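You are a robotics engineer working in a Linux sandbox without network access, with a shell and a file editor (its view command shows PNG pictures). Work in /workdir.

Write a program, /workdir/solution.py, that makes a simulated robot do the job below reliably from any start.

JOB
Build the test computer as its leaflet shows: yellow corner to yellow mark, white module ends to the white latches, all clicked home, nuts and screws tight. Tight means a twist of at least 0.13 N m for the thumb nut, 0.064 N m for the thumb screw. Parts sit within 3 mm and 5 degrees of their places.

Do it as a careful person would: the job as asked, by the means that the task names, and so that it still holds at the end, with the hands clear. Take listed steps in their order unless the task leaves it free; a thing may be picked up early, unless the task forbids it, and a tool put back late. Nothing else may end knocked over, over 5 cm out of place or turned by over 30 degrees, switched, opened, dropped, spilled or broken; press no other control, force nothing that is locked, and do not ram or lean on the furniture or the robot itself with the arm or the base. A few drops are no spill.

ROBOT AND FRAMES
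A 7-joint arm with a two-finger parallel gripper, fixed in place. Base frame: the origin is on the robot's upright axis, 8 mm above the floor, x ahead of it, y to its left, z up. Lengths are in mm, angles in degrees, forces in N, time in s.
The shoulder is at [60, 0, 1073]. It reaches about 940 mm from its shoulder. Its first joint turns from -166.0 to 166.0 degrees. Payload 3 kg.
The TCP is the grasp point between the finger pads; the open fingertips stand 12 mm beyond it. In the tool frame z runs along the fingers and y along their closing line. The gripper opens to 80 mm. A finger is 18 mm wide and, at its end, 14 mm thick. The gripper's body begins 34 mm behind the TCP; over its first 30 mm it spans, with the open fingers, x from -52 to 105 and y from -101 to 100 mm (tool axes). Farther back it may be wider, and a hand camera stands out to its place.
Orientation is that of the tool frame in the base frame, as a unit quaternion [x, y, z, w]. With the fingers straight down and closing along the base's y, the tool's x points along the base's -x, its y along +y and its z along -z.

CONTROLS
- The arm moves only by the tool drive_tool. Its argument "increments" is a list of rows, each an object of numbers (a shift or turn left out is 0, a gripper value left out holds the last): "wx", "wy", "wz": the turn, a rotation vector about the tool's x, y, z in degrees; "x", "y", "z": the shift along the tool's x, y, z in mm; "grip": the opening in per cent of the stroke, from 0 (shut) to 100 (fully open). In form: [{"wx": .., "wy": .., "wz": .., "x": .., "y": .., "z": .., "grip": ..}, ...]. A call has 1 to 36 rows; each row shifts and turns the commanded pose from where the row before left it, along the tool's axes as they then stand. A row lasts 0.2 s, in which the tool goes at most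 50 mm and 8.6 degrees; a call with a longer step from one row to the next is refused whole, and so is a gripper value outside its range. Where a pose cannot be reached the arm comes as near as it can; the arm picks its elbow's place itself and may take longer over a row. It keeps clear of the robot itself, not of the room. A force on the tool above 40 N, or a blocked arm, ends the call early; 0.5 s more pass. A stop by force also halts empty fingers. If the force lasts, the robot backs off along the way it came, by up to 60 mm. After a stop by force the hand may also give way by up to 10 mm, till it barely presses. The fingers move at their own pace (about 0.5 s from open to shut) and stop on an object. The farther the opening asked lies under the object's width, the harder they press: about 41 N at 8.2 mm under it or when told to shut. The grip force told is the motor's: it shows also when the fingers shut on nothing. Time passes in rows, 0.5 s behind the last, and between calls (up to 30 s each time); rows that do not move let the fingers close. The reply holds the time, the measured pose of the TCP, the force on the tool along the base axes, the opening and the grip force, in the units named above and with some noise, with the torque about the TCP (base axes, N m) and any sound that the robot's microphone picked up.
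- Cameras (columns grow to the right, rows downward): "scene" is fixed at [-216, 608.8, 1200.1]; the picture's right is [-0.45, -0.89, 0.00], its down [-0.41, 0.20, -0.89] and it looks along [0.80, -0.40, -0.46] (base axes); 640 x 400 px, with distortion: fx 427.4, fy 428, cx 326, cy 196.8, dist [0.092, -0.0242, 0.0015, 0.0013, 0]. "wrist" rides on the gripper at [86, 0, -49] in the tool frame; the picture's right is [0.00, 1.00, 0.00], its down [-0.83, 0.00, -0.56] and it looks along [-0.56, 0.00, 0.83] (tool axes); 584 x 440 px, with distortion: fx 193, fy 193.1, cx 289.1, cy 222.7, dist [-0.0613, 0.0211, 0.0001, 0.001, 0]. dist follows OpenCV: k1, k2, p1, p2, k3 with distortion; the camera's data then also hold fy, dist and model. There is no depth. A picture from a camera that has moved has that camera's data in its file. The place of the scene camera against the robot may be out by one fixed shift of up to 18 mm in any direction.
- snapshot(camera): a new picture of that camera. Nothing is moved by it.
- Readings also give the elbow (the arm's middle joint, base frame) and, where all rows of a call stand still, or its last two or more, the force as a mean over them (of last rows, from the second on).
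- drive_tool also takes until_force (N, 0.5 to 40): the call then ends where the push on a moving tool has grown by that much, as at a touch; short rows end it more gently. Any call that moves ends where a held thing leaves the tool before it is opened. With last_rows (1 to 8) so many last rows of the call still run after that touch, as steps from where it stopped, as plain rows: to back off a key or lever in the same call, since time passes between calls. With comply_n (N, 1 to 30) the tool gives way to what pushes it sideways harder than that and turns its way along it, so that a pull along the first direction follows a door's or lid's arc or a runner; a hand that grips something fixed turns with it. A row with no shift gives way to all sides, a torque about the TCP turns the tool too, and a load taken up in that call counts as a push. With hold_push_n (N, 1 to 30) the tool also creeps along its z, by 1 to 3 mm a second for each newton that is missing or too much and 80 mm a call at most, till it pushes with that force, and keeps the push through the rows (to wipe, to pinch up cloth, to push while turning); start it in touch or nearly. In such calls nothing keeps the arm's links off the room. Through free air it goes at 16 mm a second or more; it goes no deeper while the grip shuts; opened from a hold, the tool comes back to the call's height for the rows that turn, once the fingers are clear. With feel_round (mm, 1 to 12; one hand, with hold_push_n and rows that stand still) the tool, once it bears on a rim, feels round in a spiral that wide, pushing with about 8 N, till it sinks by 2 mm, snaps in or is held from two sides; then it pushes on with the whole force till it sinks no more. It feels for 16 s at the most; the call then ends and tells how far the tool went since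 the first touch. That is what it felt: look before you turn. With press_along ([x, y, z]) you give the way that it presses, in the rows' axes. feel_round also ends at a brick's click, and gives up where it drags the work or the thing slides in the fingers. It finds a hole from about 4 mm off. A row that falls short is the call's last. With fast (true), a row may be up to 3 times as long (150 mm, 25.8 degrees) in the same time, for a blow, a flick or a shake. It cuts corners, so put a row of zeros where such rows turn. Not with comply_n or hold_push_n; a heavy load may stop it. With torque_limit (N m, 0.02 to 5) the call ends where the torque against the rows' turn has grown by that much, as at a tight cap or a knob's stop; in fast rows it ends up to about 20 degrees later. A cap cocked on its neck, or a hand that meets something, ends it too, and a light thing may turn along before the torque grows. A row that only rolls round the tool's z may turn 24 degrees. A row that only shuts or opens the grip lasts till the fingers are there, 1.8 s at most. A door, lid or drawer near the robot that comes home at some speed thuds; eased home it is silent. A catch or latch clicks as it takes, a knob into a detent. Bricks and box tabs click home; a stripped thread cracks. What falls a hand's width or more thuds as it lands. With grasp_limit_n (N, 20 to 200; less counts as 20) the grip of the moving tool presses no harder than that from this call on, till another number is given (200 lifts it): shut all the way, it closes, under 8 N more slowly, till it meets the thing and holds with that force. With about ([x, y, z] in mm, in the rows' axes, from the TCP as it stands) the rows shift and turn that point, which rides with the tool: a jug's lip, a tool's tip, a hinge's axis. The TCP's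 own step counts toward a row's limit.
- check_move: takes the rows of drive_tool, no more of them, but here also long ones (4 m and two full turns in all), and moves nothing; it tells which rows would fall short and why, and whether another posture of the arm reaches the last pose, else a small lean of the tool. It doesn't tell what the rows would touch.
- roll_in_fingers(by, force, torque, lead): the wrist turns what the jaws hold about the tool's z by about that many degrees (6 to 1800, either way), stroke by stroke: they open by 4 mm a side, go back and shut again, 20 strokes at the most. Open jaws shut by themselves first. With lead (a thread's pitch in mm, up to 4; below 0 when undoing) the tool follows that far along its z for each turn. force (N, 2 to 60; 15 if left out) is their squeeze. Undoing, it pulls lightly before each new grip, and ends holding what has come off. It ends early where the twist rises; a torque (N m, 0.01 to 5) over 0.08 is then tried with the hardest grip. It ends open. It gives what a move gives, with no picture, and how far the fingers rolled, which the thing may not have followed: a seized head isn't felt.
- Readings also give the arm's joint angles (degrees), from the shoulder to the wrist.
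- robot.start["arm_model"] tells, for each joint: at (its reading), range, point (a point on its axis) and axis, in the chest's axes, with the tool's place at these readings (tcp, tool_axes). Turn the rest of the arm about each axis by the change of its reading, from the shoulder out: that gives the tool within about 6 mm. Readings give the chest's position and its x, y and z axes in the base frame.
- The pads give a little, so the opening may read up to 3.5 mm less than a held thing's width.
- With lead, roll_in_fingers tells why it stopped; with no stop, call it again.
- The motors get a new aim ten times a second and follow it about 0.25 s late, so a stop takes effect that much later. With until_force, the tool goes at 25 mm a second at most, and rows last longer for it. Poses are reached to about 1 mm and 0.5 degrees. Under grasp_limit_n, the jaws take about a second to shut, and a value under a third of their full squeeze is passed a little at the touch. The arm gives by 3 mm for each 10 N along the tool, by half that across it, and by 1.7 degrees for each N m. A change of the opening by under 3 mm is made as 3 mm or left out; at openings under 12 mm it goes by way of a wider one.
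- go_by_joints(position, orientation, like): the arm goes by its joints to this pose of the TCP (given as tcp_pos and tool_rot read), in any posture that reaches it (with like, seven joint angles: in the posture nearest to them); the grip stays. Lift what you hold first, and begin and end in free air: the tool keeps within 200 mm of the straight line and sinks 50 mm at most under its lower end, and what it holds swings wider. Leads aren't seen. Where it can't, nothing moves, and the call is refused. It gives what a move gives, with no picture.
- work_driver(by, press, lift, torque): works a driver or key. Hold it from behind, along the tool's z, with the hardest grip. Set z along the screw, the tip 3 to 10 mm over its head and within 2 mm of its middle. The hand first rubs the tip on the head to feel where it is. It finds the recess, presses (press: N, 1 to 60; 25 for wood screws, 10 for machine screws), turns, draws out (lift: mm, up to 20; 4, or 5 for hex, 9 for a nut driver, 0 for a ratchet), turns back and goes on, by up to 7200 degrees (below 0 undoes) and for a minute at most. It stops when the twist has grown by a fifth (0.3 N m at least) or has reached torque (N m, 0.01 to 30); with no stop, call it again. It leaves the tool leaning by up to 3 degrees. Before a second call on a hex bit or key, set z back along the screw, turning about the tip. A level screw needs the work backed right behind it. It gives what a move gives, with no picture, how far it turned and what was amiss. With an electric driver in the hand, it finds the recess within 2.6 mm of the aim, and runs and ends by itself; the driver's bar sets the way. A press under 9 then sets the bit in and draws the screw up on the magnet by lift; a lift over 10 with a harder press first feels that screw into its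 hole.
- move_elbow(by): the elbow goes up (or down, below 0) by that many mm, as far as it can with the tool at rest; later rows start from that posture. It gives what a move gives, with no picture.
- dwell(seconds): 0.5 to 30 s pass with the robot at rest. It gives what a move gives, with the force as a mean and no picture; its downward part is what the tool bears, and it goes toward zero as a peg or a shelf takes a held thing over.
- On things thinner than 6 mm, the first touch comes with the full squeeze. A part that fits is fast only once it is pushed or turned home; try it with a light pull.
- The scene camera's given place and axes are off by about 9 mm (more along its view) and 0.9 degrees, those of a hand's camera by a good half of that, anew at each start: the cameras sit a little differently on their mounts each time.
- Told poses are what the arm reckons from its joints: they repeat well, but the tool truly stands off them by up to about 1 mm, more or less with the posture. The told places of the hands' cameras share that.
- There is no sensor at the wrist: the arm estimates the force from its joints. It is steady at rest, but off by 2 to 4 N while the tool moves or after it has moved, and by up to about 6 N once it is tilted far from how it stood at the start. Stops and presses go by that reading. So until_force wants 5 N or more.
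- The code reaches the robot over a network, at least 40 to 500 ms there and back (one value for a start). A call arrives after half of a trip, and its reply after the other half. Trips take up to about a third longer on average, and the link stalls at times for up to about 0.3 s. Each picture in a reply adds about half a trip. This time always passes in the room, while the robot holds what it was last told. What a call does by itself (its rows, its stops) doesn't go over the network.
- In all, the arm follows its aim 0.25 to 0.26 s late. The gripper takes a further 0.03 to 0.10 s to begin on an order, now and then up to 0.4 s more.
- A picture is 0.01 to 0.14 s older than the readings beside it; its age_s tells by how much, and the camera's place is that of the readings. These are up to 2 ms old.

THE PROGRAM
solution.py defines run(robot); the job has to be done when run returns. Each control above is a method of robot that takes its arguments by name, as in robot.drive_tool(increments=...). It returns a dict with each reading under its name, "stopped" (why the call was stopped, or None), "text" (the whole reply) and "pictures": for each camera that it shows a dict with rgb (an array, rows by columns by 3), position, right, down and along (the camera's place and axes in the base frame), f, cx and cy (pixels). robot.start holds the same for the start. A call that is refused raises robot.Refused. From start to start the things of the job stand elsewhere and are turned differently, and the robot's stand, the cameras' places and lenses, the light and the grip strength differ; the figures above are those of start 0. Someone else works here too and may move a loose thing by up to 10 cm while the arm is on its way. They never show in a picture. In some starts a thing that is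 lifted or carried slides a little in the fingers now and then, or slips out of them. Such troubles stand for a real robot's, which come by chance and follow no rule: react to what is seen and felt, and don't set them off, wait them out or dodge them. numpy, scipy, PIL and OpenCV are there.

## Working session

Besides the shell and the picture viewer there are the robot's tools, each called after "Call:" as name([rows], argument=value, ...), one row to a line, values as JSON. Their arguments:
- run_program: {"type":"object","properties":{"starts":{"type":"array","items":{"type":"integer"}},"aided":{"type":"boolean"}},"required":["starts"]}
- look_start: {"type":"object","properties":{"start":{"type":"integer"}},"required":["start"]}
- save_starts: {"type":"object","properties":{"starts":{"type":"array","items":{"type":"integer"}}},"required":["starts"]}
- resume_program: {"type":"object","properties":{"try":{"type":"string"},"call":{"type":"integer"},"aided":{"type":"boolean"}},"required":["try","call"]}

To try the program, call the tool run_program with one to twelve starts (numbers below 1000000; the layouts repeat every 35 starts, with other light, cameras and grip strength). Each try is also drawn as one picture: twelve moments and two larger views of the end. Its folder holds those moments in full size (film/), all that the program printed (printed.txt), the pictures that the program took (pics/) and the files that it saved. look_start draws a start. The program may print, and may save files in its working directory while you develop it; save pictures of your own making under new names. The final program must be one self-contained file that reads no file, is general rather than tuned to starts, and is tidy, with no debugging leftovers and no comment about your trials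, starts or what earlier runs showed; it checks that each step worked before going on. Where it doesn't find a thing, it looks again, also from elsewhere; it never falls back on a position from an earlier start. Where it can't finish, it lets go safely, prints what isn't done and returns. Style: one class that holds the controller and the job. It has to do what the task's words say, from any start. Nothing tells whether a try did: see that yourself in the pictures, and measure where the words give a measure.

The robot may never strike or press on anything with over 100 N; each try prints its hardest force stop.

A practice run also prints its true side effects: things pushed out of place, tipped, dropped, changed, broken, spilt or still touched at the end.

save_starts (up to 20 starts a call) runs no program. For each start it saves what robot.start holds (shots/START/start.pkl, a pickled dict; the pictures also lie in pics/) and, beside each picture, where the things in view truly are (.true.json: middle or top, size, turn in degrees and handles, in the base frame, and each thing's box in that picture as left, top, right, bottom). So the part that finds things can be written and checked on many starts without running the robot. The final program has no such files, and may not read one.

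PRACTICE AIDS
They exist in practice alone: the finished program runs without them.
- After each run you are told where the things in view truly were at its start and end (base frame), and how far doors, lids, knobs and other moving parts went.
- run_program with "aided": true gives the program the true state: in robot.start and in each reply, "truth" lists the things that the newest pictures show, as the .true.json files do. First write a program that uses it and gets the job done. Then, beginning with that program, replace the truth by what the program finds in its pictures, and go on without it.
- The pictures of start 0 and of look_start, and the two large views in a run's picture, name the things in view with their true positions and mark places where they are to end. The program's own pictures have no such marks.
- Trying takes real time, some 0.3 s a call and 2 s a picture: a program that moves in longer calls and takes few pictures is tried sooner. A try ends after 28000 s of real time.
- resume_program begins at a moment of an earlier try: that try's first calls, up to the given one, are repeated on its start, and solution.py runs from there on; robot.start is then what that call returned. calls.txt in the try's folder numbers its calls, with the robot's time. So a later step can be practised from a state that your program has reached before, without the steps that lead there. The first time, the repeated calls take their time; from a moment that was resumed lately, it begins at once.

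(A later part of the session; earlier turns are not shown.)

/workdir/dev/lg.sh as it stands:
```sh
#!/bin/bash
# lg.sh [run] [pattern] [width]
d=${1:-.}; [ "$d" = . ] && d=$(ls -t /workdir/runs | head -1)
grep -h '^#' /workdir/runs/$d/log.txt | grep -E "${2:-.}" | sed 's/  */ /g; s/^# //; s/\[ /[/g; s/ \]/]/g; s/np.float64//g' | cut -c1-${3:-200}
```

Call:
run_program(starts=[8,6,1,2,4,9,21,23], aided=true)

```text
start 8: the program ran to its end; ended at 2791 s after 1407 calls; force stops 0; side effects: none; picture: runs/030_start8/film.png
truly, at the start (base frame, mm): processor middle [505.0, 161.0, 751.0], turned -7.0 degrees; heat sink middle [819.0, 277.0, 756.0], turned -7.0 degrees; thumb nut middle [595.0, 54.0, 744.0], turned -156.0 degrees; thumb nut middle [427.0, 190.0, 744.0], turned -8.0 degrees; cooler fan middle [695.0, 153.0, 743.0], turned -17.0 degrees; long memory module middle [591.0, 276.0, 760.0], turned -31.0 degrees; long memory module middle [613.0, 263.0, 760.0], turned -31.0 degrees; long memory module middle [635.0, 249.0, 760.0], turned -31.0 degrees; long memory module middle [657.0, 236.0, 760.0], turned -31.0 degrees; graphics card middle [271.0, 678.0, 776.0], turned -30.0 degrees; network card middle [237.0, 710.0, 776.0], turned -30.0 degrees; sound card middle [196.0, 728.0, 776.0], turned -30.0 degrees; thumb screw middle [38.0, 556.0, 742.0], turned -159.0 degrees; thumb screw middle [93.0, 590.0, 742.0], turned -67.0 degrees; thumb screw middle [256.0, 537.0, 742.0], turned 179.0 degrees; boot stick middle [622.0, 99.0, 763.0], turned -34.0 degrees
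truly, at the end (base frame, mm): heat sink middle [447.0, 362.0, 786.0], turned 146.0 degrees; thumb nut middle [419.0, 319.0, 787.0], turned -115.0 degrees; thumb nut middle [478.0, 405.0, 787.0], turned -7.0 degrees; cooler fan middle [447.0, 362.0, 809.0], turned 146.0 degrees; long memory module middle [379.0, 410.0, 780.0], turned -34.0 degrees; long memory module middle [397.0, 397.0, 780.0], turned -34.0 degrees; long memory module middle [500.0, 327.0, 779.0], turned -34.0 degrees; long memory module middle [518.0, 315.0, 779.0], turned -34.0 degrees; graphics card middle [389.0, 480.0, 795.0], turned -34.0 degrees; network card middle [365.0, 511.0, 795.0], turned -34.0 degrees; sound card middle [329.0, 529.0, 795.0], turned -35.0 degrees; thumb screw middle [434.0, 541.0, 834.0], turned 19.0 degrees; thumb screw middle [368.0, 586.0, 834.0], turned 22.0 degrees; thumb screw middle [401.0, 564.0, 834.0], turned -69.0 degrees; boot stick middle [395.0, 283.0, 785.0], turned 146.0 degrees; mainboard test frame middle [411.0, 405.0, 782.0], turned -34.0 degrees
truly, parts that move: mailer right inner wall turns from 90 (shut) to 0 (open) degrees: -0 at the start, -0 to -0 on the way, -0 at the end; mailer right front ear turns from 90 (shut) to 0 (open) degrees: -0 at the start, -0 to -0 on the way, -0 at the end
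Trying again: the thumb screw did not go home

start 6: the program ran to its end; ended at 2134 s after 1361 calls; force stops 0; side effects: none; picture: runs/030_start6/film.png
truly, at the start (base frame, mm): processor middle [543.0, 33.0, 748.0], turned -65.0 degrees; heat sink middle [777.0, 16.0, 753.0], turned -129.0 degrees; thumb nut middle [777.0, 240.0, 741.0], turned 81.0 degrees; thumb nut middle [879.0, 141.0, 741.0], turned 47.0 degrees; cooler fan middle [684.0, -63.0, 740.0], turned 51.0 degrees; long memory module middle [635.0, 183.0, 757.0], turned -47.0 degrees; long memory module middle [653.0, 164.0, 757.0], turned -47.0 degrees; long memory module middle [671.0, 145.0, 757.0], turned -47.0 degrees; long memory module middle [689.0, 126.0, 757.0], turned -47.0 degrees; graphics card middle [345.0, 559.0, 773.0], turned -53.0 degrees; network card middle [115.0, 355.0, 738.0], turned 153.0 degrees; sound card middle [296.0, 634.0, 773.0], turned -53.0 degrees; thumb screw middle [231.0, 449.0, 739.0], turned -14.0 degrees; thumb screw middle [282.0, 425.0, 739.0], turned -145.0 degrees; thumb screw middle [124.0, 540.0, 739.0], turned -83.0 degrees; boot stick middle [626.0, 4.0, 760.0], turned -16.0 degrees
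truly, at the end (base frame, mm): heat sink middle [487.0, 245.0, 783.0], turned 139.0 degrees; thumb nut middle [520.0, 286.0, 784.0], turned -49.0 degrees; thumb nut middle [452.0, 207.0, 784.0], turned -170.0 degrees; cooler fan middle [486.0, 245.0, 806.0], turned -41.0 degrees; long memory module middle [422.0, 301.0, 777.0], turned -41.0 degrees; long memory module middle [550.0, 191.0, 777.0], turned -41.0 degrees; long memory module middle [439.0, 287.0, 777.0], turned -41.0 degrees; long memory module middle [533.0, 206.0, 777.0], turned -41.0 degrees; graphics card middle [440.0, 370.0, 792.0], turned -40.0 degrees; network card middle [-28.0, 453.0, 738.0], turned -64.0 degrees; sound card middle [386.0, 426.0, 793.0], turned -40.0 degrees; thumb screw middle [231.0, 449.0, 739.0], turned -14.0 degrees; thumb screw middle [282.0, 425.0, 739.0], turned -145.0 degrees; thumb screw middle [124.0, 540.0, 739.0], turned -83.0 degrees; boot stick middle [626.0, 4.0, 760.0], turned -16.0 degrees; label middle [111.0, 615.0, 808.0], turned -41.0 degrees
truly, parts that move: mailer right inner wall turns from 90 (shut) to 0 (open) degrees: -0 at the start, -0 to -0 on the way, -0 at the end
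Trying again: stopped in row 4: the held thing left the tool; the commanded pose is now the measured one
Trying again: stopped in row 24: the held thing left the tool; the commanded pose is now the measured one
Trying again: it found no way there; nothing moved
Trying again: it found no way there; nothing moved
Trying again: it found no way there; nothing moved
Trying again: it found no way there; nothing moved
Trying again: it found no way there; nothing moved
Trying again: it found no way there; nothing moved
Trying again: it found no way there; nothing moved
Trying again: it found no way there; nothing moved
Trying again: it found no way there; nothing moved
Trying again: it found no way there; nothing moved
Trying again: it found no way there; nothing moved
Trying again: it found no way there; nothing moved
Trying again: it found no way there; nothing moved
Trying again: it found no way there; nothing moved
Trying again: it found no way there; nothing moved
Trying again: it found no way there; nothing moved
Trying again: it found no way there; nothing moved
Trying again: it found no way there; nothing moved
Trying again: it found no way there; nothing moved
Trying again: it found no way there; nothing moved
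Trying again: it found no way there; nothing moved
Trying again: it found no way there; nothing moved
Trying again: it found no way there; nothing moved
Trying again: it found no way there; nothing moved
Trying again: it found no way there; nothing moved
Trying again: it found no way there; nothing moved
Trying again: it found no way there; nothing moved
Trying again: it found no way there; nothing moved
Not finished (too many tries). Still to be fitted: network card, thumb screw, thumb screw, thumb screw, boot stick.

start 1: the program ran to its end; ended at 2285 s after 1286 calls; force stops 0; side effects: none; picture: runs/030_start1/film.png
truly, at the start (base frame, mm): processor middle [591.0, 95.0, 746.0], turned -63.0 degrees; heat sink middle [811.0, 59.0, 752.0], turned -55.0 degrees; thumb nut middle [721.0, 350.0, 740.0], turned 97.0 degrees; thumb nut middle [812.0, 164.0, 740.0], turned -132.0 degrees; cooler fan middle [667.0, 21.0, 739.0], turned -52.0 degrees; long memory module middle [706.0, 240.0, 756.0], turned -42.0 degrees; long memory module middle [725.0, 223.0, 756.0], turned -42.0 degrees; long memory module middle [745.0, 206.0, 756.0], turned -42.0 degrees; long memory module middle [764.0, 188.0, 756.0], turned -42.0 degrees; graphics card middle [391.0, 494.0, 747.0], turned 51.0 degrees; network card middle [395.0, 635.0, 772.0], turned -54.0 degrees; sound card middle [365.0, 669.0, 772.0], turned -54.0 degrees; thumb screw middle [295.0, 500.0, 738.0], turned 96.0 degrees; thumb screw middle [263.0, 399.0, 738.0], turned 72.0 degrees; thumb screw middle [221.0, 442.0, 738.0], turned 164.0 degrees; boot stick middle [628.0, -23.0, 759.0], turned -49.0 degrees
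truly, at the end (base frame, mm): heat sink middle [524.0, 287.0, 781.0], turned 131.0 degrees; thumb nut middle [564.0, 321.0, 783.0], turned 92.0 degrees; thumb nut middle [485.0, 253.0, 783.0], turned -123.0 degrees; cooler fan middle [524.0, 287.0, 805.0], turned -49.0 degrees; long memory module middle [565.0, 240.0, 776.0], turned -49.0 degrees; long memory module middle [484.0, 334.0, 775.0], turned -49.0 degrees; long memory module middle [470.0, 350.0, 775.0], turned -49.0 degrees; long memory module middle [580.0, 223.0, 776.0], turned -49.0 degrees; graphics card middle [89.0, 513.0, 742.0], turned -121.0 degrees; network card middle [482.0, 452.0, 791.0], turned -49.0 degrees; sound card middle [452.0, 479.0, 792.0], turned -49.0 degrees; thumb screw middle [295.0, 500.0, 738.0], turned 96.0 degrees; thumb screw middle [263.0, 399.0, 738.0], turned 72.0 degrees; thumb screw middle [221.0, 442.0, 738.0], turned 164.0 degrees; boot stick middle [628.0, -23.0, 759.0], turned -49.0 degrees; pink screw stand middle [242.0, 499.0, 737.0], turned -49.0 degrees
truly, parts that move: mailer right inner wall turns from 90 (shut) to 0 (open) degrees: -0 at the start, -0 to -0 on the way, -0 at the end
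solution.py:1962: UserWarning: Gimbal lock detected. Setting third angle to zero since it is not possible to uniquely determine all angles.
  self.carry_out(move, views)
Trying again: stopped in row 15: the held thing left the tool; the commanded pose is now the measured one
Trying again: stopped in row 4: the held thing left the tool; the commanded pose is now the measured one
Trying again: stopped in row 8: the force on the tool changed by as much as was asked; the commanded pose now lies on the row's line, as far along as the tool got
Trying again: the graphics card is not where it was
Trying again: the graphics card is not where it was
Trying again: the graphics card is not where it was
Trying again: the graphics card is not where it was
Trying again: the graphics card is not where it was
Trying again: the graphics card is not where it was
Trying again: the graphics card is not where it was
Trying again: the graphics card is not where it was
Trying again: the graphics card is not where it was
Trying again: the graphics card is not where it was
Trying again: the graphics card is not where it was
Trying again: the graphics card is not where it was
Trying again: the graphics card is not where it was
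Trying again: the graphics card is not where it was
Trying again: the graphics card is not where it was
Trying again: the graphics card is not where it was
Trying again: the graphics card is not where it was
Trying again: the graphics card is not where it was
Trying again: the graphics card is not where it was
Trying again: the graphics card is not where it was
Trying again: the graphics card is not where it was
Trying again: the graphics card is not where it was
Trying again: the graphics card is not where it was
Trying again: the graphics card is not where it was
Trying again: the graphics card is not where it was
Trying again: the graphics card is not where it was
Trying again: the graphics card is not where it was
Trying again: the graphics card is not where it was
Not finished (too many tries). Still to be fitted: graphics card, thumb screw, thumb screw, thumb screw, boot stick.

start 2: the program ran to its end; ended at 2428 s after 1378 calls; force stops 1, the hardest at 104 N; side effects: none; picture: runs/030_start2/film.png
truly, at the start (base frame, mm): processor middle [521.0, 28.0, 762.0], turned -47.0 degrees; heat sink middle [774.0, 48.0, 767.0], turned -47.0 degrees; thumb nut middle [813.0, 173.0, 756.0], turned 74.0 degrees; cooler fan middle [681.0, -71.0, 755.0], turned 82.0 degrees; long memory module middle [659.0, 173.0, 772.0], turned -47.0 degrees; long memory module middle [677.0, 154.0, 772.0], turned -47.0 degrees; long memory module middle [695.0, 135.0, 772.0], turned -47.0 degrees; long memory module middle [712.0, 116.0, 772.0], turned -47.0 degrees; graphics card middle [124.0, 385.0, 758.0], turned -75.0 degrees; network card middle [203.0, 513.0, 759.0], turned -138.0 degrees; sound card middle [390.0, 567.0, 756.0], turned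 -158.0 degrees; thumb screw middle [267.0, 371.0, 754.0], turned -125.0 degrees; thumb screw middle [127.0, 528.0, 754.0], turned 96.0 degrees; thumb screw middle [366.0, 449.0, 754.0], turned -63.0 degrees; boot stick middle [582.0, -53.0, 774.0], turned -47.0 degrees; mainboard test frame middle [461.0, 284.0, 793.0], turned -47.0 degrees
truly, at the end (base frame, mm): heat sink middle [488.0, 233.0, 797.0], turned 132.0 degrees; thumb nut middle [449.0, 199.0, 798.0], turned -153.0 degrees; thumb nut middle [526.0, 269.0, 799.0], turned 72.0 degrees; cooler fan middle [488.0, 233.0, 821.0], turned 132.0 degrees; long memory module middle [446.0, 280.0, 791.0], turned -48.0 degrees; long memory module middle [544.0, 172.0, 791.0], turned -48.0 degrees; long memory module middle [431.0, 296.0, 791.0], turned -48.0 degrees; long memory module middle [528.0, 189.0, 791.0], turned -48.0 degrees; graphics card middle [30.0, 469.0, 758.0], turned -119.0 degrees; network card middle [560.0, -118.0, 753.0], turned -47.0 degrees; sound card middle [414.0, 53.0, 753.0], turned -35.0 degrees; thumb screw middle [267.0, 371.0, 754.0], turned -125.0 degrees; thumb screw middle [127.0, 528.0, 754.0], turned 96.0 degrees; thumb screw middle [366.0, 449.0, 754.0], turned -63.0 degrees; boot stick middle [582.0, -52.0, 774.0], turned -46.0 degrees; processor rest middle [521.0, 28.0, 753.0], turned -47.0 degrees
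Trying again: the heat sink is not where it was
Trying again: the cooler fan is not on its seat
Trying again: the memory module did not go home
Trying again: the arm fell short
Trying again: it found no way there; nothing moved
Trying again: it found no way there; nothing moved
Trying again: the network card is not where it was
Trying again: the force on the tool passed its limit at 104 N (the readings are from after the stop); the commanded pose is now the measured one
Trying again: the sound card is not where it was
Trying again: the graphics card is not where it was
Trying again: the sound card is not where it was
Trying again: the network card is not where it was
Trying again: the network card is not where it was
Trying again: the graphics card is not where it was
Trying again: the network card is not where it was
Trying again: the sound card is not where it was
Trying again: the graphics card is not where it was
Trying again: the network card is not where it was
Trying again: the sound card is not where it was
Trying again: the graphics card is not where it was
Trying again: the network card is not where it was
Trying again: the sound card is not where it was
Trying again: the graphics card is not where it was
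Trying again: the network card is not where it was
Trying again: the sound card is not where it was
Trying again: the graphics card is not where it was
Trying again: the network card is not where it was
Trying again: the sound card is not where it was
Trying again: the graphics card is not where it was
Trying again: the network card is not where it was
Trying again: the sound card is not where it was
Not finished (too many tries). Still to be fitted: sound card, network card, graphics card, thumb screw, thumb screw, thumb screw, boot stick.

start 4: the program ran to its end; ended at 2039 s after 1415 calls; force stops 0; side effects: none; picture: runs/030_start4/film.png
truly, at the start (base frame, mm): processor middle [458.0, 265.0, 759.0], turned -4.0 degrees; heat sink middle [668.0, 411.0, 765.0], turned -105.0 degrees; thumb nut middle [510.0, 324.0, 753.0], turned 105.0 degrees; thumb nut middle [687.0, 249.0, 753.0], turned -154.0 degrees; cooler fan middle [611.0, 329.0, 752.0], turned -35.0 degrees; long memory module middle [487.0, 487.0, 769.0], turned -7.0 degrees; long memory module middle [513.0, 484.0, 769.0], turned -7.0 degrees; long memory module middle [539.0, 481.0, 769.0], turned -7.0 degrees; long memory module middle [565.0, 478.0, 769.0], turned -7.0 degrees; graphics card middle [37.0, 589.0, 785.0], turned -13.0 degrees; network card middle [83.0, 561.0, 756.0], turned -13.0 degrees; sound card middle [-49.0, 615.0, 785.0], turned -13.0 degrees; thumb screw middle [336.0, 662.0, 751.0], turned 105.0 degrees; thumb screw middle [162.0, 312.0, 751.0], turned 71.0 degrees; thumb screw middle [-137.0, 519.0, 751.0], turned 138.0 degrees; boot stick middle [570.0, 245.0, 771.0], turned 4.0 degrees
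truly, at the end (base frame, mm): heat sink middle [313.0, 438.0, 794.0], turned -13.0 degrees; thumb nut middle [300.0, 388.0, 796.0], turned -140.0 degrees; thumb nut middle [324.0, 490.0, 796.0], turned 64.0 degrees; cooler fan middle [313.0, 438.0, 818.0], turned 167.0 degrees; long memory module middle [230.0, 458.0, 788.0], turned -13.0 degrees; long memory module middle [394.0, 420.0, 788.0], turned -13.0 degrees; long memory module middle [252.0, 453.0, 789.0], turned -13.0 degrees; long memory module middle [372.0, 425.0, 789.0], turned -13.0 degrees; graphics card middle [214.0, 528.0, 804.0], turned -13.0 degrees; network card middle [-185.0, 367.0, 750.0], turned -25.0 degrees; sound card middle [140.0, 551.0, 804.0], turned -13.0 degrees; thumb screw middle [336.0, 662.0, 751.0], turned 105.0 degrees; thumb screw middle [162.0, 312.0, 751.0], turned 71.0 degrees; thumb screw middle [-137.0, 519.0, 751.0], turned 138.0 degrees; boot stick middle [570.0, 245.0, 771.0], turned 4.0 degrees; label middle [-192.0, 592.0, 819.0], turned -13.0 degrees
truly, parts that move: mailer right inner wall turns from 90 (shut) to 0 (open) degrees: -0 at the start, -0 to -0 on the way, -0 at the end
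Trying again: stopped in row 4: the held thing left the tool; the commanded pose is now the measured one
Trying again: it found no way there; nothing moved
Trying again: stopped in row 5: the held thing left the tool; the commanded pose is now the measured one
Trying again: stopped in row 4: the held thing left the tool; the commanded pose is now the measured one
Trying again: it found no way there; nothing moved
Trying again: it found no way there; nothing moved
Trying again: it found no way there; nothing moved
Trying again: it found no way there; nothing moved
Trying again: it found no way there; nothing moved
Trying again: it found no way there; nothing moved
Trying again: it found no way there; nothing moved
Trying again: it found no way there; nothing moved
Trying again: it found no way there; nothing moved
Trying again: it found no way there; nothing moved
Trying again: it found no way there; nothing moved
Trying again: the network card is not where it was
Trying again: it found no way there; nothing moved
Trying again: it found no way there; nothing moved
Trying again: it found no way there; nothing moved
Trying again: it found no way there; nothing moved
Trying again: it found no way there; nothing moved
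Trying again: it found no way there; nothing moved
Trying again: it found no way there; nothing moved
Trying again: it found no way there; nothing moved
Trying again: it found no way there; nothing moved
Trying again: it found no way there; nothing moved
Trying again: it found no way there; nothing moved
Trying again: it found no way there; nothing moved
Trying again: it found no way there; nothing moved
Trying again: it found no way there; nothing moved
Trying again: it found no way there; nothing moved
Trying again: it found no way there; nothing moved
Trying again: it found no way there; nothing moved
Not finished (too many tries). Still to be fitted: network card, thumb screw, thumb screw, thumb screw, boot stick.

start 9: the program ran to its end; ended at 1535 s after 710 calls; force stops 0; side effects: none; picture: runs/030_start9/film.png
truly, at the start (base frame, mm): processor middle [531.0, -13.0, 756.0], turned -29.0 degrees; heat sink middle [867.0, 99.0, 761.0], turned -81.0 degrees; thumb nut middle [601.0, 409.0, 749.0], turned 12.0 degrees; thumb nut middle [708.0, -142.0, 749.0], turned -43.0 degrees; cooler fan middle [751.0, -66.0, 748.0], turned -101.0 degrees; long memory module middle [639.0, 163.0, 765.0], turned -51.0 degrees; long memory module middle [656.0, 142.0, 765.0], turned -51.0 degrees; long memory module middle [672.0, 122.0, 765.0], turned -51.0 degrees; long memory module middle [688.0, 102.0, 765.0], turned -51.0 degrees; graphics card middle [448.0, 561.0, 751.0], turned 111.0 degrees; network card middle [152.0, 497.0, 750.0], turned 163.0 degrees; sound card middle [453.0, 654.0, 746.0], turned -4.0 degrees; thumb screw middle [278.0, 404.0, 747.0], turned 24.0 degrees; thumb screw middle [188.0, 324.0, 747.0], turned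 77.0 degrees; thumb screw middle [397.0, 479.0, 747.0], turned -96.0 degrees; boot stick middle [696.0, -5.0, 768.0], turned -40.0 degrees
truly, at the end (base frame, mm): heat sink middle [493.0, 225.0, 791.0], turned -48.0 degrees; thumb nut middle [532.0, 261.0, 792.0], turned -20.0 degrees; thumb nut middle [454.0, 191.0, 792.0], turned 81.0 degrees; cooler fan middle [493.0, 225.0, 814.0], turned 132.0 degrees; long memory module middle [639.0, 163.0, 765.0], turned -51.0 degrees; long memory module middle [656.0, 142.0, 765.0], turned -51.0 degrees; long memory module middle [672.0, 122.0, 765.0], turned -51.0 degrees; long memory module middle [452.0, 272.0, 784.0], turned -48.0 degrees; graphics card middle [448.0, 561.0, 751.0], turned 111.0 degrees; network card middle [152.0, 497.0, 750.0], turned 163.0 degrees; sound card middle [453.0, 654.0, 746.0], turned -4.0 degrees; thumb screw middle [278.0, 404.0, 747.0], turned 24.0 degrees; thumb screw middle [188.0, 324.0, 747.0], turned 77.0 degrees; thumb screw middle [397.0, 479.0, 747.0], turned -96.0 degrees; boot stick middle [696.0, -5.0, 768.0], turned -40.0 degrees; memory holder middle [664.0, 132.0, 747.0], turned -51.0 degrees
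Trying again: stopped in row 4: the held thing left the tool; the commanded pose is now the measured one
Trying again: the thumb nut is not where it was
Trying again: the thumb nut did not go home
Not finished (the memory module cannot be reached). Still to be fitted: memory module, memory module, memory module, sound card, network card, graphics card, thumb screw, thumb screw, thumb screw, boot stick.

start 21: the program ran to its end; ended at 2290 s after 1294 calls; force stops 0; side effects: none; picture: runs/030_start21/film.png
truly, at the start (base frame, mm): processor middle [521.0, 87.0, 763.0], turned -52.0 degrees; heat sink middle [783.0, 275.0, 768.0], turned -56.0 degrees; thumb nut middle [832.0, 163.0, 757.0], turned 33.0 degrees; thumb nut middle [770.0, 97.0, 757.0], turned -47.0 degrees; cooler fan middle [735.0, 30.0, 756.0], turned -79.0 degrees; long memory module middle [597.0, 227.0, 772.0], turned -52.0 degrees; long memory module middle [613.0, 207.0, 772.0], turned -52.0 degrees; long memory module middle [629.0, 187.0, 772.0], turned -52.0 degrees; long memory module middle [645.0, 166.0, 772.0], turned -52.0 degrees; graphics card middle [305.0, 599.0, 788.0], turned -43.0 degrees; network card middle [85.0, 603.0, 753.0], turned -137.0 degrees; sound card middle [243.0, 664.0, 788.0], turned -43.0 degrees; thumb screw middle [385.0, 619.0, 755.0], turned -156.0 degrees; thumb screw middle [226.0, 332.0, 755.0], turned 38.0 degrees; thumb screw middle [331.0, 694.0, 755.0], turned -171.0 degrees; boot stick middle [680.0, 111.0, 775.0], turned -20.0 degrees
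truly, at the end (base frame, mm): heat sink middle [471.0, 332.0, 798.0], turned -43.0 degrees; thumb nut middle [435.0, 294.0, 799.0], turned -146.0 degrees; cooler fan middle [471.0, 332.0, 821.0], turned -43.0 degrees; long memory module middle [515.0, 290.0, 792.0], turned -43.0 degrees; long memory module middle [424.0, 374.0, 792.0], turned -43.0 degrees; long memory module middle [408.0, 389.0, 793.0], turned -43.0 degrees; long memory module middle [532.0, 275.0, 792.0], turned -43.0 degrees; graphics card middle [429.0, 458.0, 807.0], turned -43.0 degrees; network card middle [-39.0, 557.0, 753.0], turned -67.0 degrees; sound card middle [376.0, 515.0, 807.0], turned -43.0 degrees; thumb screw middle [226.0, 332.0, 755.0], turned 38.0 degrees; boot stick middle [680.0, 111.0, 775.0], turned -20.0 degrees; mailer right inner wall middle [-30.0, 746.0, 749.0], turned to -0.0 degrees (shut 90.0, open 0.0); mailer right front ear middle [-148.0, 743.0, 749.0], turned to -0.0 degrees (shut 90.0, open 0.0); pink screw stand middle [166.0, 511.0, 753.0], turned -43.0 degrees; mailer right wall top middle [-56.0, 770.0, 749.0], turned to -0.0 degrees (shut 90.0, open 0.0)
truly, parts that move: mailer right inner wall turns from 90 (shut) to 0 (open) degrees: -0 at the start, -0 to -0 on the way, -0 at the end; mailer right wall top turns from 90 (shut) to 0 (open) degrees: -0 at the start, -0 to -0 on the way, -0 at the end; mailer right front ear turns from 90 (shut) to 0 (open) degrees: -0 at the start, -0 to -0 on the way, -0 at the end; mailer right outer wall turns from 90 (shut) to 0 (open) degrees: -0 at the start, -0 to -0 on the way, -0 at the end
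Trying again: it found no way there; nothing moved
Trying again: the thumb nut is not where it was
Trying again: the thumb nut did not go home
Trying again: the network card is not where it was
Trying again: the network card is not where it was
Trying again: the network card is not where it was
Trying again: the network card is not where it was
Trying again: the network card is not where it was
Trying again: the network card is not where it was
Trying again: the network card is not where it was
Trying again: the network card is not where it was
Trying again: the network card is not where it was
Trying again: the network card is not where it was
Trying again: the network card is not where it was
Trying again: the network card is not where it was
Trying again: the network card is not where it was
Trying again: the network card is not where it was
Trying again: stopped in row 16: the arm was blocked (arm near the robot's body); the commanded pose is now the measured one
Trying again: the network card is not where it was
Trying again: the network card is not where it was
Trying again: the network card is not where it was
Trying again: the network card is not where it was
Trying again: stopped in row 16: the arm was blocked (arm near the robot's body); the commanded pose is now the measured one
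Trying again: the network card is not where it was
Trying again: the network card is not where it was
Trying again: the network card is not where it was
Trying again: the network card is not where it was
Trying again: the network card is not where it was
Trying again: the network card is not where it was
Trying again: the network card is not where it was
Trying again: the network card is not where it was
Trying again: the network card is not where it was
Not finished (too many tries). Still to be fitted: network card, thumb screw, thumb screw, thumb screw, boot stick.

start 23: the program ran to its end; ended at 2670 s after 1213 calls; force stops 1, the hardest at 40 N; side effects: none; picture: runs/030_start23/film.png
truly, at the start (base frame, mm): processor middle [579.0, 57.0, 755.0], turned -15.0 degrees; heat sink middle [903.0, 195.0, 761.0], turned -44.0 degrees; thumb nut middle [409.0, 152.0, 749.0], turned 112.0 degrees; thumb nut middle [673.0, 129.0, 749.0], turned -47.0 degrees; cooler fan middle [734.0, 67.0, 748.0], turned 57.0 degrees; long memory module middle [759.0, 277.0, 765.0], turned -42.0 degrees; long memory module middle [778.0, 260.0, 765.0], turned -42.0 degrees; long memory module middle [798.0, 243.0, 765.0], turned -42.0 degrees; long memory module middle [817.0, 225.0, 765.0], turned -42.0 degrees; graphics card middle [330.0, 555.0, 781.0], turned -11.0 degrees; network card middle [288.0, 574.0, 781.0], turned -11.0 degrees; sound card middle [243.0, 578.0, 781.0], turned -11.0 degrees; thumb screw middle [254.0, 436.0, 747.0], turned -60.0 degrees; thumb screw middle [505.0, 514.0, 747.0], turned 88.0 degrees; thumb screw middle [171.0, 369.0, 747.0], turned 94.0 degrees; boot stick middle [671.0, 6.0, 768.0], turned -15.0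 degrees
truly, at the end (base frame, mm): heat sink middle [518.0, 272.0, 790.0], turned 144.0 degrees; thumb nut middle [489.0, 230.0, 792.0], turned -91.0 degrees; thumb nut middle [549.0, 314.0, 792.0], turned -16.0 degrees; cooler fan middle [518.0, 272.0, 814.0], turned -36.0 degrees; long memory module middle [569.0, 236.0, 784.0], turned -36.0 degrees; long memory module middle [451.0, 322.0, 784.0], turned -36.0 degrees; long memory module middle [468.0, 308.0, 787.0], turned -36.0 degrees; long memory module middle [587.0, 223.0, 785.0], turned -36.0 degrees; graphics card middle [461.0, 393.0, 800.0], turned -36.0 degrees; network card middle [439.0, 423.0, 800.0], turned -36.0 degrees; sound card middle [404.0, 442.0, 801.0], turned -36.0 degrees; thumb screw middle [477.0, 475.0, 839.0], turned 20.0 degrees; thumb screw middle [505.0, 514.0, 747.0], turned 88.0 degrees; thumb screw middle [444.0, 499.0, 839.0], turned 56.0 degrees; boot stick middle [671.0, 6.0, 768.0], turned -15.0 degrees; card holder middle [285.0, 549.0, 750.0], turned -11.0 degrees
Trying again: the heat sink did not go home
Trying again: stopped in row 5: the held thing left the tool; the commanded pose is now the measured one
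Trying again: stopped in row 8: the force on the tool changed by as much as was asked; the commanded pose now lies on the row's line, as far along as the tool got
Trying again: stopped in row 8: the force on the tool passed its limit at 40 N (the readings are from after the stop); the commanded pose is now the measured one
Trying again: the heat sink is not where it was
solution.py:1962: UserWarning: Gimbal lock detected. Setting third angle to zero since it is not possible to uniquely determine all angles.
  self.carry_out(move, views)
Not finished (the thumb screw cannot be reached). Still to be fitted: thumb screw, boot stick.
```

```bash
cd /workdir
dev/lg.sh 030_start8 '' 150 | awk '$1>930' | grep -v -E 'CHECK|^[0-9]+ t=[0-9]+ (base|close) ' | grep -v 'in hand' | cut -d' ' -f1,3- | sed 's/ T \[[^]]*\]//' | head -90
```

```text
932 peg 1 0 [1.1 -0. 6.] ypr [-0. -0.1 -0.1] F [-3.31, -2.61, 6.09] op 12.8 {}
934 peg -1 -1 [-0.8 -1.1 7.5] ypr [0.1 -0.2 -0.] F [-2.47, -1.76, 5.41] op 12.8 {}
936 peg -1 1 [-1.2 0.8 7.4] ypr [-0. -0.2 0.] F [-0.82, -4.19, 5.88] op 12.8 {}
938 peg 1 -1 [0.9 -1.1 7.7] ypr [0.1 -0.2 -0.] F [-1.15, -3.38, 5.74] op 12.8 {}
940 peg 1 1 [0.7 1.1 7.5] ypr [0.1 -0.2 -0.] F [0.52, -3.72, 5.99] op 12.8 {}
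942 peg -2 0 [-1.8 -0.5 7.5] ypr [0.1 -0.2 -0.] F [-0.69, -4.38, 6.7] op 12.8 {}
944 peg 0 -2 [0. -1.6 7.7] ypr [0.1 -0.2 -0.] F [-1.33, -2.51, 6.03] op 12.8 {}
946 peg 0 2 [-0.4 2.2 7.5] ypr [-0. -0.2 0.] F [0.03, -5.5, 6.4] op 12.8 {}
948 peg 2 0 [2.5 -0.1 5.] ypr [0.1 -0.1 -0.1] F [-3.55, -1.27, 0.44] op 12.8 {}
949 press [2.5 -0.1 5.] ypr [0.1 -0.1 -0.1] F [-3.61, -2.37, 4.33] op 12.8 {}
950 eased [2.5 -0.1 5.] ypr [-0.1 -0.1 -0.2] F [-2.52, -1.19, -0.21] op 12.8 {}
957 rolled 0.085 [-0.1 0.6 -1.2] ypr [-62.6 -0.7 -179.6] F [-0.46, 0.54, -0.14] op 22.3 {'fingers rolled': 900.0, 'stroke
959 rolled 0.085 [-0.3 0.6 -2.3] ypr [-62.2 0.5 -179.5] F [0.01, 0.2, -0.41] op 22.0 {'fingers rolled': 900.0, 'strokes'
961 rolled 0.085 [0. 0.2 0.1] ypr [-45.2 0.4 179.8] F [0.18, -0.21, -1.17] op 22.0 {'stopped': 'the twist at the wrist ro
963 rolled 0.11 [0.1 -0. 0.1] ypr [-79.1 0.3 -180.] F [-0.59, 0.99, -2.55] op 22.0 {'stopped': 'the twist at the wrist r
973 INSPECT thumb screw 0.57 [-0.2 -0.3 -1.2] ypr [-0. -0. 0.1] ERR [-0. -0.3 0.6] yaw 22.0 tilt 0 z [822.0, 847.0]
983 PLAN thumb screw move 161 [-8.3 0. 17.1] ypr [0. 76. 0.] -> [395.1 -56.1 -14.7] ypr [148.4 90. 34.2]
986 hover thumb screw 1.23 1.34 [1.2 0.1 -0.1] ERR [0.5 -0.4 1.] yaw 179.0 tilt 90 z [735.0, 749.0]
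988 closed 12.8 want 13.8 30.9 [-0.6, -0.7, -1.4]
1010 PLAN thumb screw fit 135 [-9.1 0. 21.6] ypr [180. 41. 180.] -> [-98. 135. 64.7] ypr [-140. 0. 0.]
1013 hover thumb screw 1.53 1.27 [1.1 -0.1 -0.3] ERR [-0.4 -0.6 0.1] yaw 170.0 tilt 90 z [735.0, 750.0]
1015 closed 12.5 want 13.5 31.5 [-0.4, 1.0, -0.9]
1025 peg 0 0 [0.1 0.1 7.8] ypr [-0.1 -0.2 -0.] F [-0.43, -2.55, 7.71] op 12.5 {}
1027 peg -1 0 [-1. -0.4 7.4] ypr [-0.1 -0.2 -0.] F [-1.96, -3.48, 7.88] op 12.5 {}
1029 peg 0 -1 [-0.5 -1.4 7.7] ypr [-0.1 -0.2 -0.] F [-2.02, -3.8, 7.94] op 12.5 {}
1031 peg 0 1 [-0.5 1.2 7.8] ypr [-0.1 -0.2 -0.] F [-3.69, -3.76, 9.21] op 12.5 {}
1033 peg 1 0 [0.7 -0.3 7.7] ypr [-0.1 -0.2 -0.] F [-2.48, -2.99, 7.73] op 12.5 {}
1035 peg -1 -1 [-0.5 -1.2 7.5] ypr [-0.1 -0.2 -0.] F [-1.25, -4.03, 7.55] op 12.5 {}
1037 peg -1 1 [-1.4 0.8 7.7] ypr [-0.1 -0.2 -0.] F [-2.26, -3.93, 8.33] op 12.5 {}
1039 peg 1 -1 [0.6 -1.1 7.6] ypr [-0.1 -0.2 -0.] F [-1.89, -3.74, 7.31] op 12.5 {}
1041 peg 1 1 [0.7 0.7 7.6] ypr [-0.1 -0.2 -0.] F [-1.87, -4.52, 7.88] op 12.5 {}
1043 peg -2 0 [-2.6 -0.4 7.7] ypr [-0.1 0.1 -0.1] F [0.34, -1.91, 6.69] op 12.8 {}
1045 peg 0 -2 [-0.3 -2.4 7.8] ypr [-0.1 -0.2 -0.] F [-3.29, -2.89, 9.82] op 12.8 {}
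1047 peg 0 2 [-0.4 2. 7.7] ypr [-0.1 -0.2 -0.] F [-2.02, -3.69, 7.72] op 12.8 {}
1049 peg 2 0 [2. -0.4 7.6] ypr [-0.1 -0.2 -0.] F [-3.36, -3.43, 9.43] op 12.8 {}
1052 eased [-1.2 -0. 7.8] ypr [-0.2 0.1 0.] F [-1.52, -1.63, -0.74] op 12.8 {}
1058 peg 0 0 [-0.1 0.3 8.6] ypr [-0. -0.3 0.1] F [-2.82, -5.14, 8.54] op 12.8 {}
1060 peg -1 0 [-1.1 -0.2 8.5] ypr [-0. -0.3 0.1] F [-2.23, -3.37, 8.42] op 12.8 {}
1062 peg 0 -1 [-0.1 -1. 8.7] ypr [-0. -0.3 0.1] F [-2.25, -4.45, 8.51] op 12.8 {}
1064 peg 0 1 [-0.1 1.3 8.5] ypr [-0. -0.3 0.] F [-2.85, -5.6, 8.45] op 12.8 {}
1066 peg 1 0 [0.4 0.1 8.5] ypr [-0. -0.2 0.1] F [-3.49, -4.6, 8.95] op 12.8 {}
1068 peg -1 -1 [-1.3 -0.9 8.8] ypr [-0. -0.3 0.1] F [-2.65, -3.28, 10.48] op 12.8 {}
1070 peg -1 1 [-1. 0.6 8.6] ypr [-0. -0.3 0.1] F [-2.73, -5.19, 8.99] op 12.8 {}
1072 peg 1 -1 [1. -1.1 8.8] ypr [-0. -0.3 0.1] F [-3.25, -5.32, 10.0] op 12.8 {}
1074 peg 1 1 [1.4 1.1 8.5] ypr [-0. -0.3 0.1] F [-3.04, -5.77, 9.91] op 12.8 {}
1076 peg -2 0 [-2.3 0.1 8.6] ypr [-0. -0.3 0.] F [-3.03, -4.35, 11.07] op 12.8 {}
1078 peg 0 -2 [-0. -2.2 8.6] ypr [-0. -0.2 0.1] F [-0.95, -3.89, 10.44] op 12.8 {}
1080 peg 0 2 [-0.2 2.2 8.5] ypr [-0. -0.3 0.] F [-3.31, -3.82, 10.33] op 12.8 {}
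1082 peg 2 0 [2.2 -0.1 8.6] ypr [-0. -0.2 0.1] F [-2.86, -4.74, 9.92] op 12.8 {}
1085 eased [0.9 0.2 8.6] ypr [-0. -0. 0.2] F [-0.57, -1.14, -0.07] op 12.8 {}
1091 peg 0 0 [0.2 -0.2 8.4] ypr [-0. -0.3 0.] F [-1.96, -4.94, 10.08] op 12.8 {}
1093 peg -1 0 [-1.1 0.2 8.6] ypr [0. -0.3 0.1] F [-2.48, -5.04, 9.97] op 12.8 {}
1095 peg 0 -1 [-0.7 -1.4 8.4] ypr [-0.1 -0.1 -0.1] F [0.31, -2.81, 9.0] op 12.8 {}
1097 peg 0 1 [-0. 1.2 8.3] ypr [-0. -0.2 0.] F [-2.66, -3.43, 10.5] op 12.8 {}
1099 peg 1 0 [1. 0.2 8.7] ypr [0. -0.3 0.1] F [-3.12, -3.15, 10.87] op 12.8 {}
1101 peg -1 -1 [-1.8 -1. 8.5] ypr [-0. -0.1 0.] F [-0.33, -2.67, 9.69] op 12.8 {}
1103 peg -1 1 [-1. 0.8 8.6] ypr [0. -0.3 0.1] F [-2.54, -4.88, 10.22] op 12.8 {}
1105 peg 1 -1 [0.9 -1.4 8.6] ypr [0. -0.3 0.1] F [-2.65, -5.84, 10.89] op 12.8 {}
1107 peg 1 1 [0.6 0.9 8.4] ypr [-0. -0.3 0.] F [-2.48, -5.0, 11.97] op 12.8 {}
1109 peg -2 0 [-2.2 -0.4 8.5] ypr [0. -0.3 0.1] F [-3.85, -6.26, 9.67] op 12.8 {}
1111 peg 0 -2 [-0. -2.4 8.6] ypr [0. -0.3 0.1] F [-2.65, -5.15, 9.73] op 12.8 {}
1113 peg 0 2 [0.2 2.1 8.5] ypr [-0. -0.3 0.] F [-2.26, -5.23, 9.68] op 12.8 {}
1115 peg 2 0 [1.9 -0. 8.5] ypr [0. -0.3 0.1] F [-3.12, -3.6, 9.99] op 12.8 {}
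1118 eased [-0.6 1.3 8.5] ypr [0. -0. 0.2] F [-1.78, -1.1, 0.42] op 12.8 {}
1124 peg 0 0 [-0.6 0.2 8.9] ypr [0. -0.3 0.2] F [-3.24, -4.63, 10.2] op 12.8 {}
1126 peg -1 0 [-0.7 0.2 8.9] ypr [0. -0.3 0.2] F [-2.15, -4.42, 10.04] op 12.8 {}
1128 peg 0 -1 [-0.2 -0.9 9.1] ypr [0. -0.3 0.2] F [-2.94, -3.72, 10.01] op 12.8 {}
1130 peg 0 1 [-0.4 0.8 9.] ypr [-0. -0.3 0.] F [-3.65, -5.03, 10.49] op 12.8 {}
1132 peg 1 0 [1. -0. 8.8] ypr [0. -0.3 0.2] F [-2.88, -5.3, 9.56] op 12.8 {}
1134 peg -1 -1 [-1.1 -0.8 8.9] ypr [0.1 -0.3 0.1] F [-2.84, -4.16, 9.58] op 12.8 {}
1136 peg -1 1 [-1. 0.8 8.7] ypr [0. -0.2 0.2] F [-2.97, -4.27, 9.13] op 12.8 {}
1138 peg 1 -1 [0.6 -0.7 9.] ypr [0. -0.2 0.2] F [-2.29, -3.49, 8.77] op 12.8 {}
1140 peg 1 1 [0.7 0.8 8.9] ypr [-0. -0.3 0.] F [-2.44, -4.0, 10.18] op 12.8 {}
1142 peg -2 0 [-2. -0.2 8.7] ypr [0. -0.3 0.2] F [-1.78, -3.83, 10.37] op 12.8 {}
1144 peg 0 -2 [-0.6 -2. 8.8] ypr [0. -0.2 0.2] F [-2.04, -4.14, 9.8] op 12.8 {}
1146 peg 0 2 [-0.5 2. 8.9] ypr [0.1 -0.3 0.] F [-3.42, -3.27, 11.37] op 12.8 {}
1148 peg 2 0 [1.5 0.5 8.9] ypr [0. -0.3 0.2] F [-2.39, -4.12, 10.7] op 12.8 {}
1151 eased [-0.7 0.9 8.9] ypr [0. -0. 0.2] F [-0.61, -0.01, -0.07] op 12.8 {}
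1152 MISHAP the thumb screw did not go home ['carry_out', 'insert']
1179 PLAN thumb screw move 299 [-8.3 -2.6 12.6] ypr [-73.1 33.8 -80.4] -> [-362.6 -151.1 -14.7] ypr [148.4 90. -25.8]
1182 hover thumb screw 1.47 1.11 [-0.5 0.2 0.4] ERR [-0.5 -0.4 -1.8] yaw 43.0 tilt 90 z [735.0, 750.0]
1186 closed 12.5 want 25.4 30.8 [-0.4, 0.1, 0.2]
1208 PLAN thumb screw fit 139 [-9.3 0. 21.3] ypr [180. 46. 180.] -> [-98. 135. 64.7] ypr [-140. 0. 0.]
1211 hover thumb screw 1.73 1.17 [1.6 0.2 0.5] ERR [0.1 0.4 -0.5] yaw -76.0 tilt 90 z [733.0, 752.0]
1213 closed 12.5 want 13.5 30.4 [1.0, 0.1, -1.3]
1223 peg 0 0 [-0.1 -0.7 8.1] ypr [-0. -0.1 -0.2] F [-2.83, -4.02, 8.06] op 12.5 {}
1225 peg -1 0 [-1.7 -0.7 7.8] ypr [-0.1 0. -0.3] F [0.45, -1.63, 6.18] op 12.5 {}
1227 peg 0 -1 [-0.3 -1.4 7.9] ypr [-0.1 0. -0.3] F [0.01, -2.38, 7.72] op 12.5 {}
1229 peg 0 1 [0.3 0.5 7.9] ypr [-0. -0.1 -0.2] F [-3.61, -3.59, 8.3] op 12.5 {}
1231 peg 1 0 [1.3 -0.6 8.] ypr [-0.1 -0.1 -0.3] F [-2.6, -4.61, 7.87] op 12.5 {}
```

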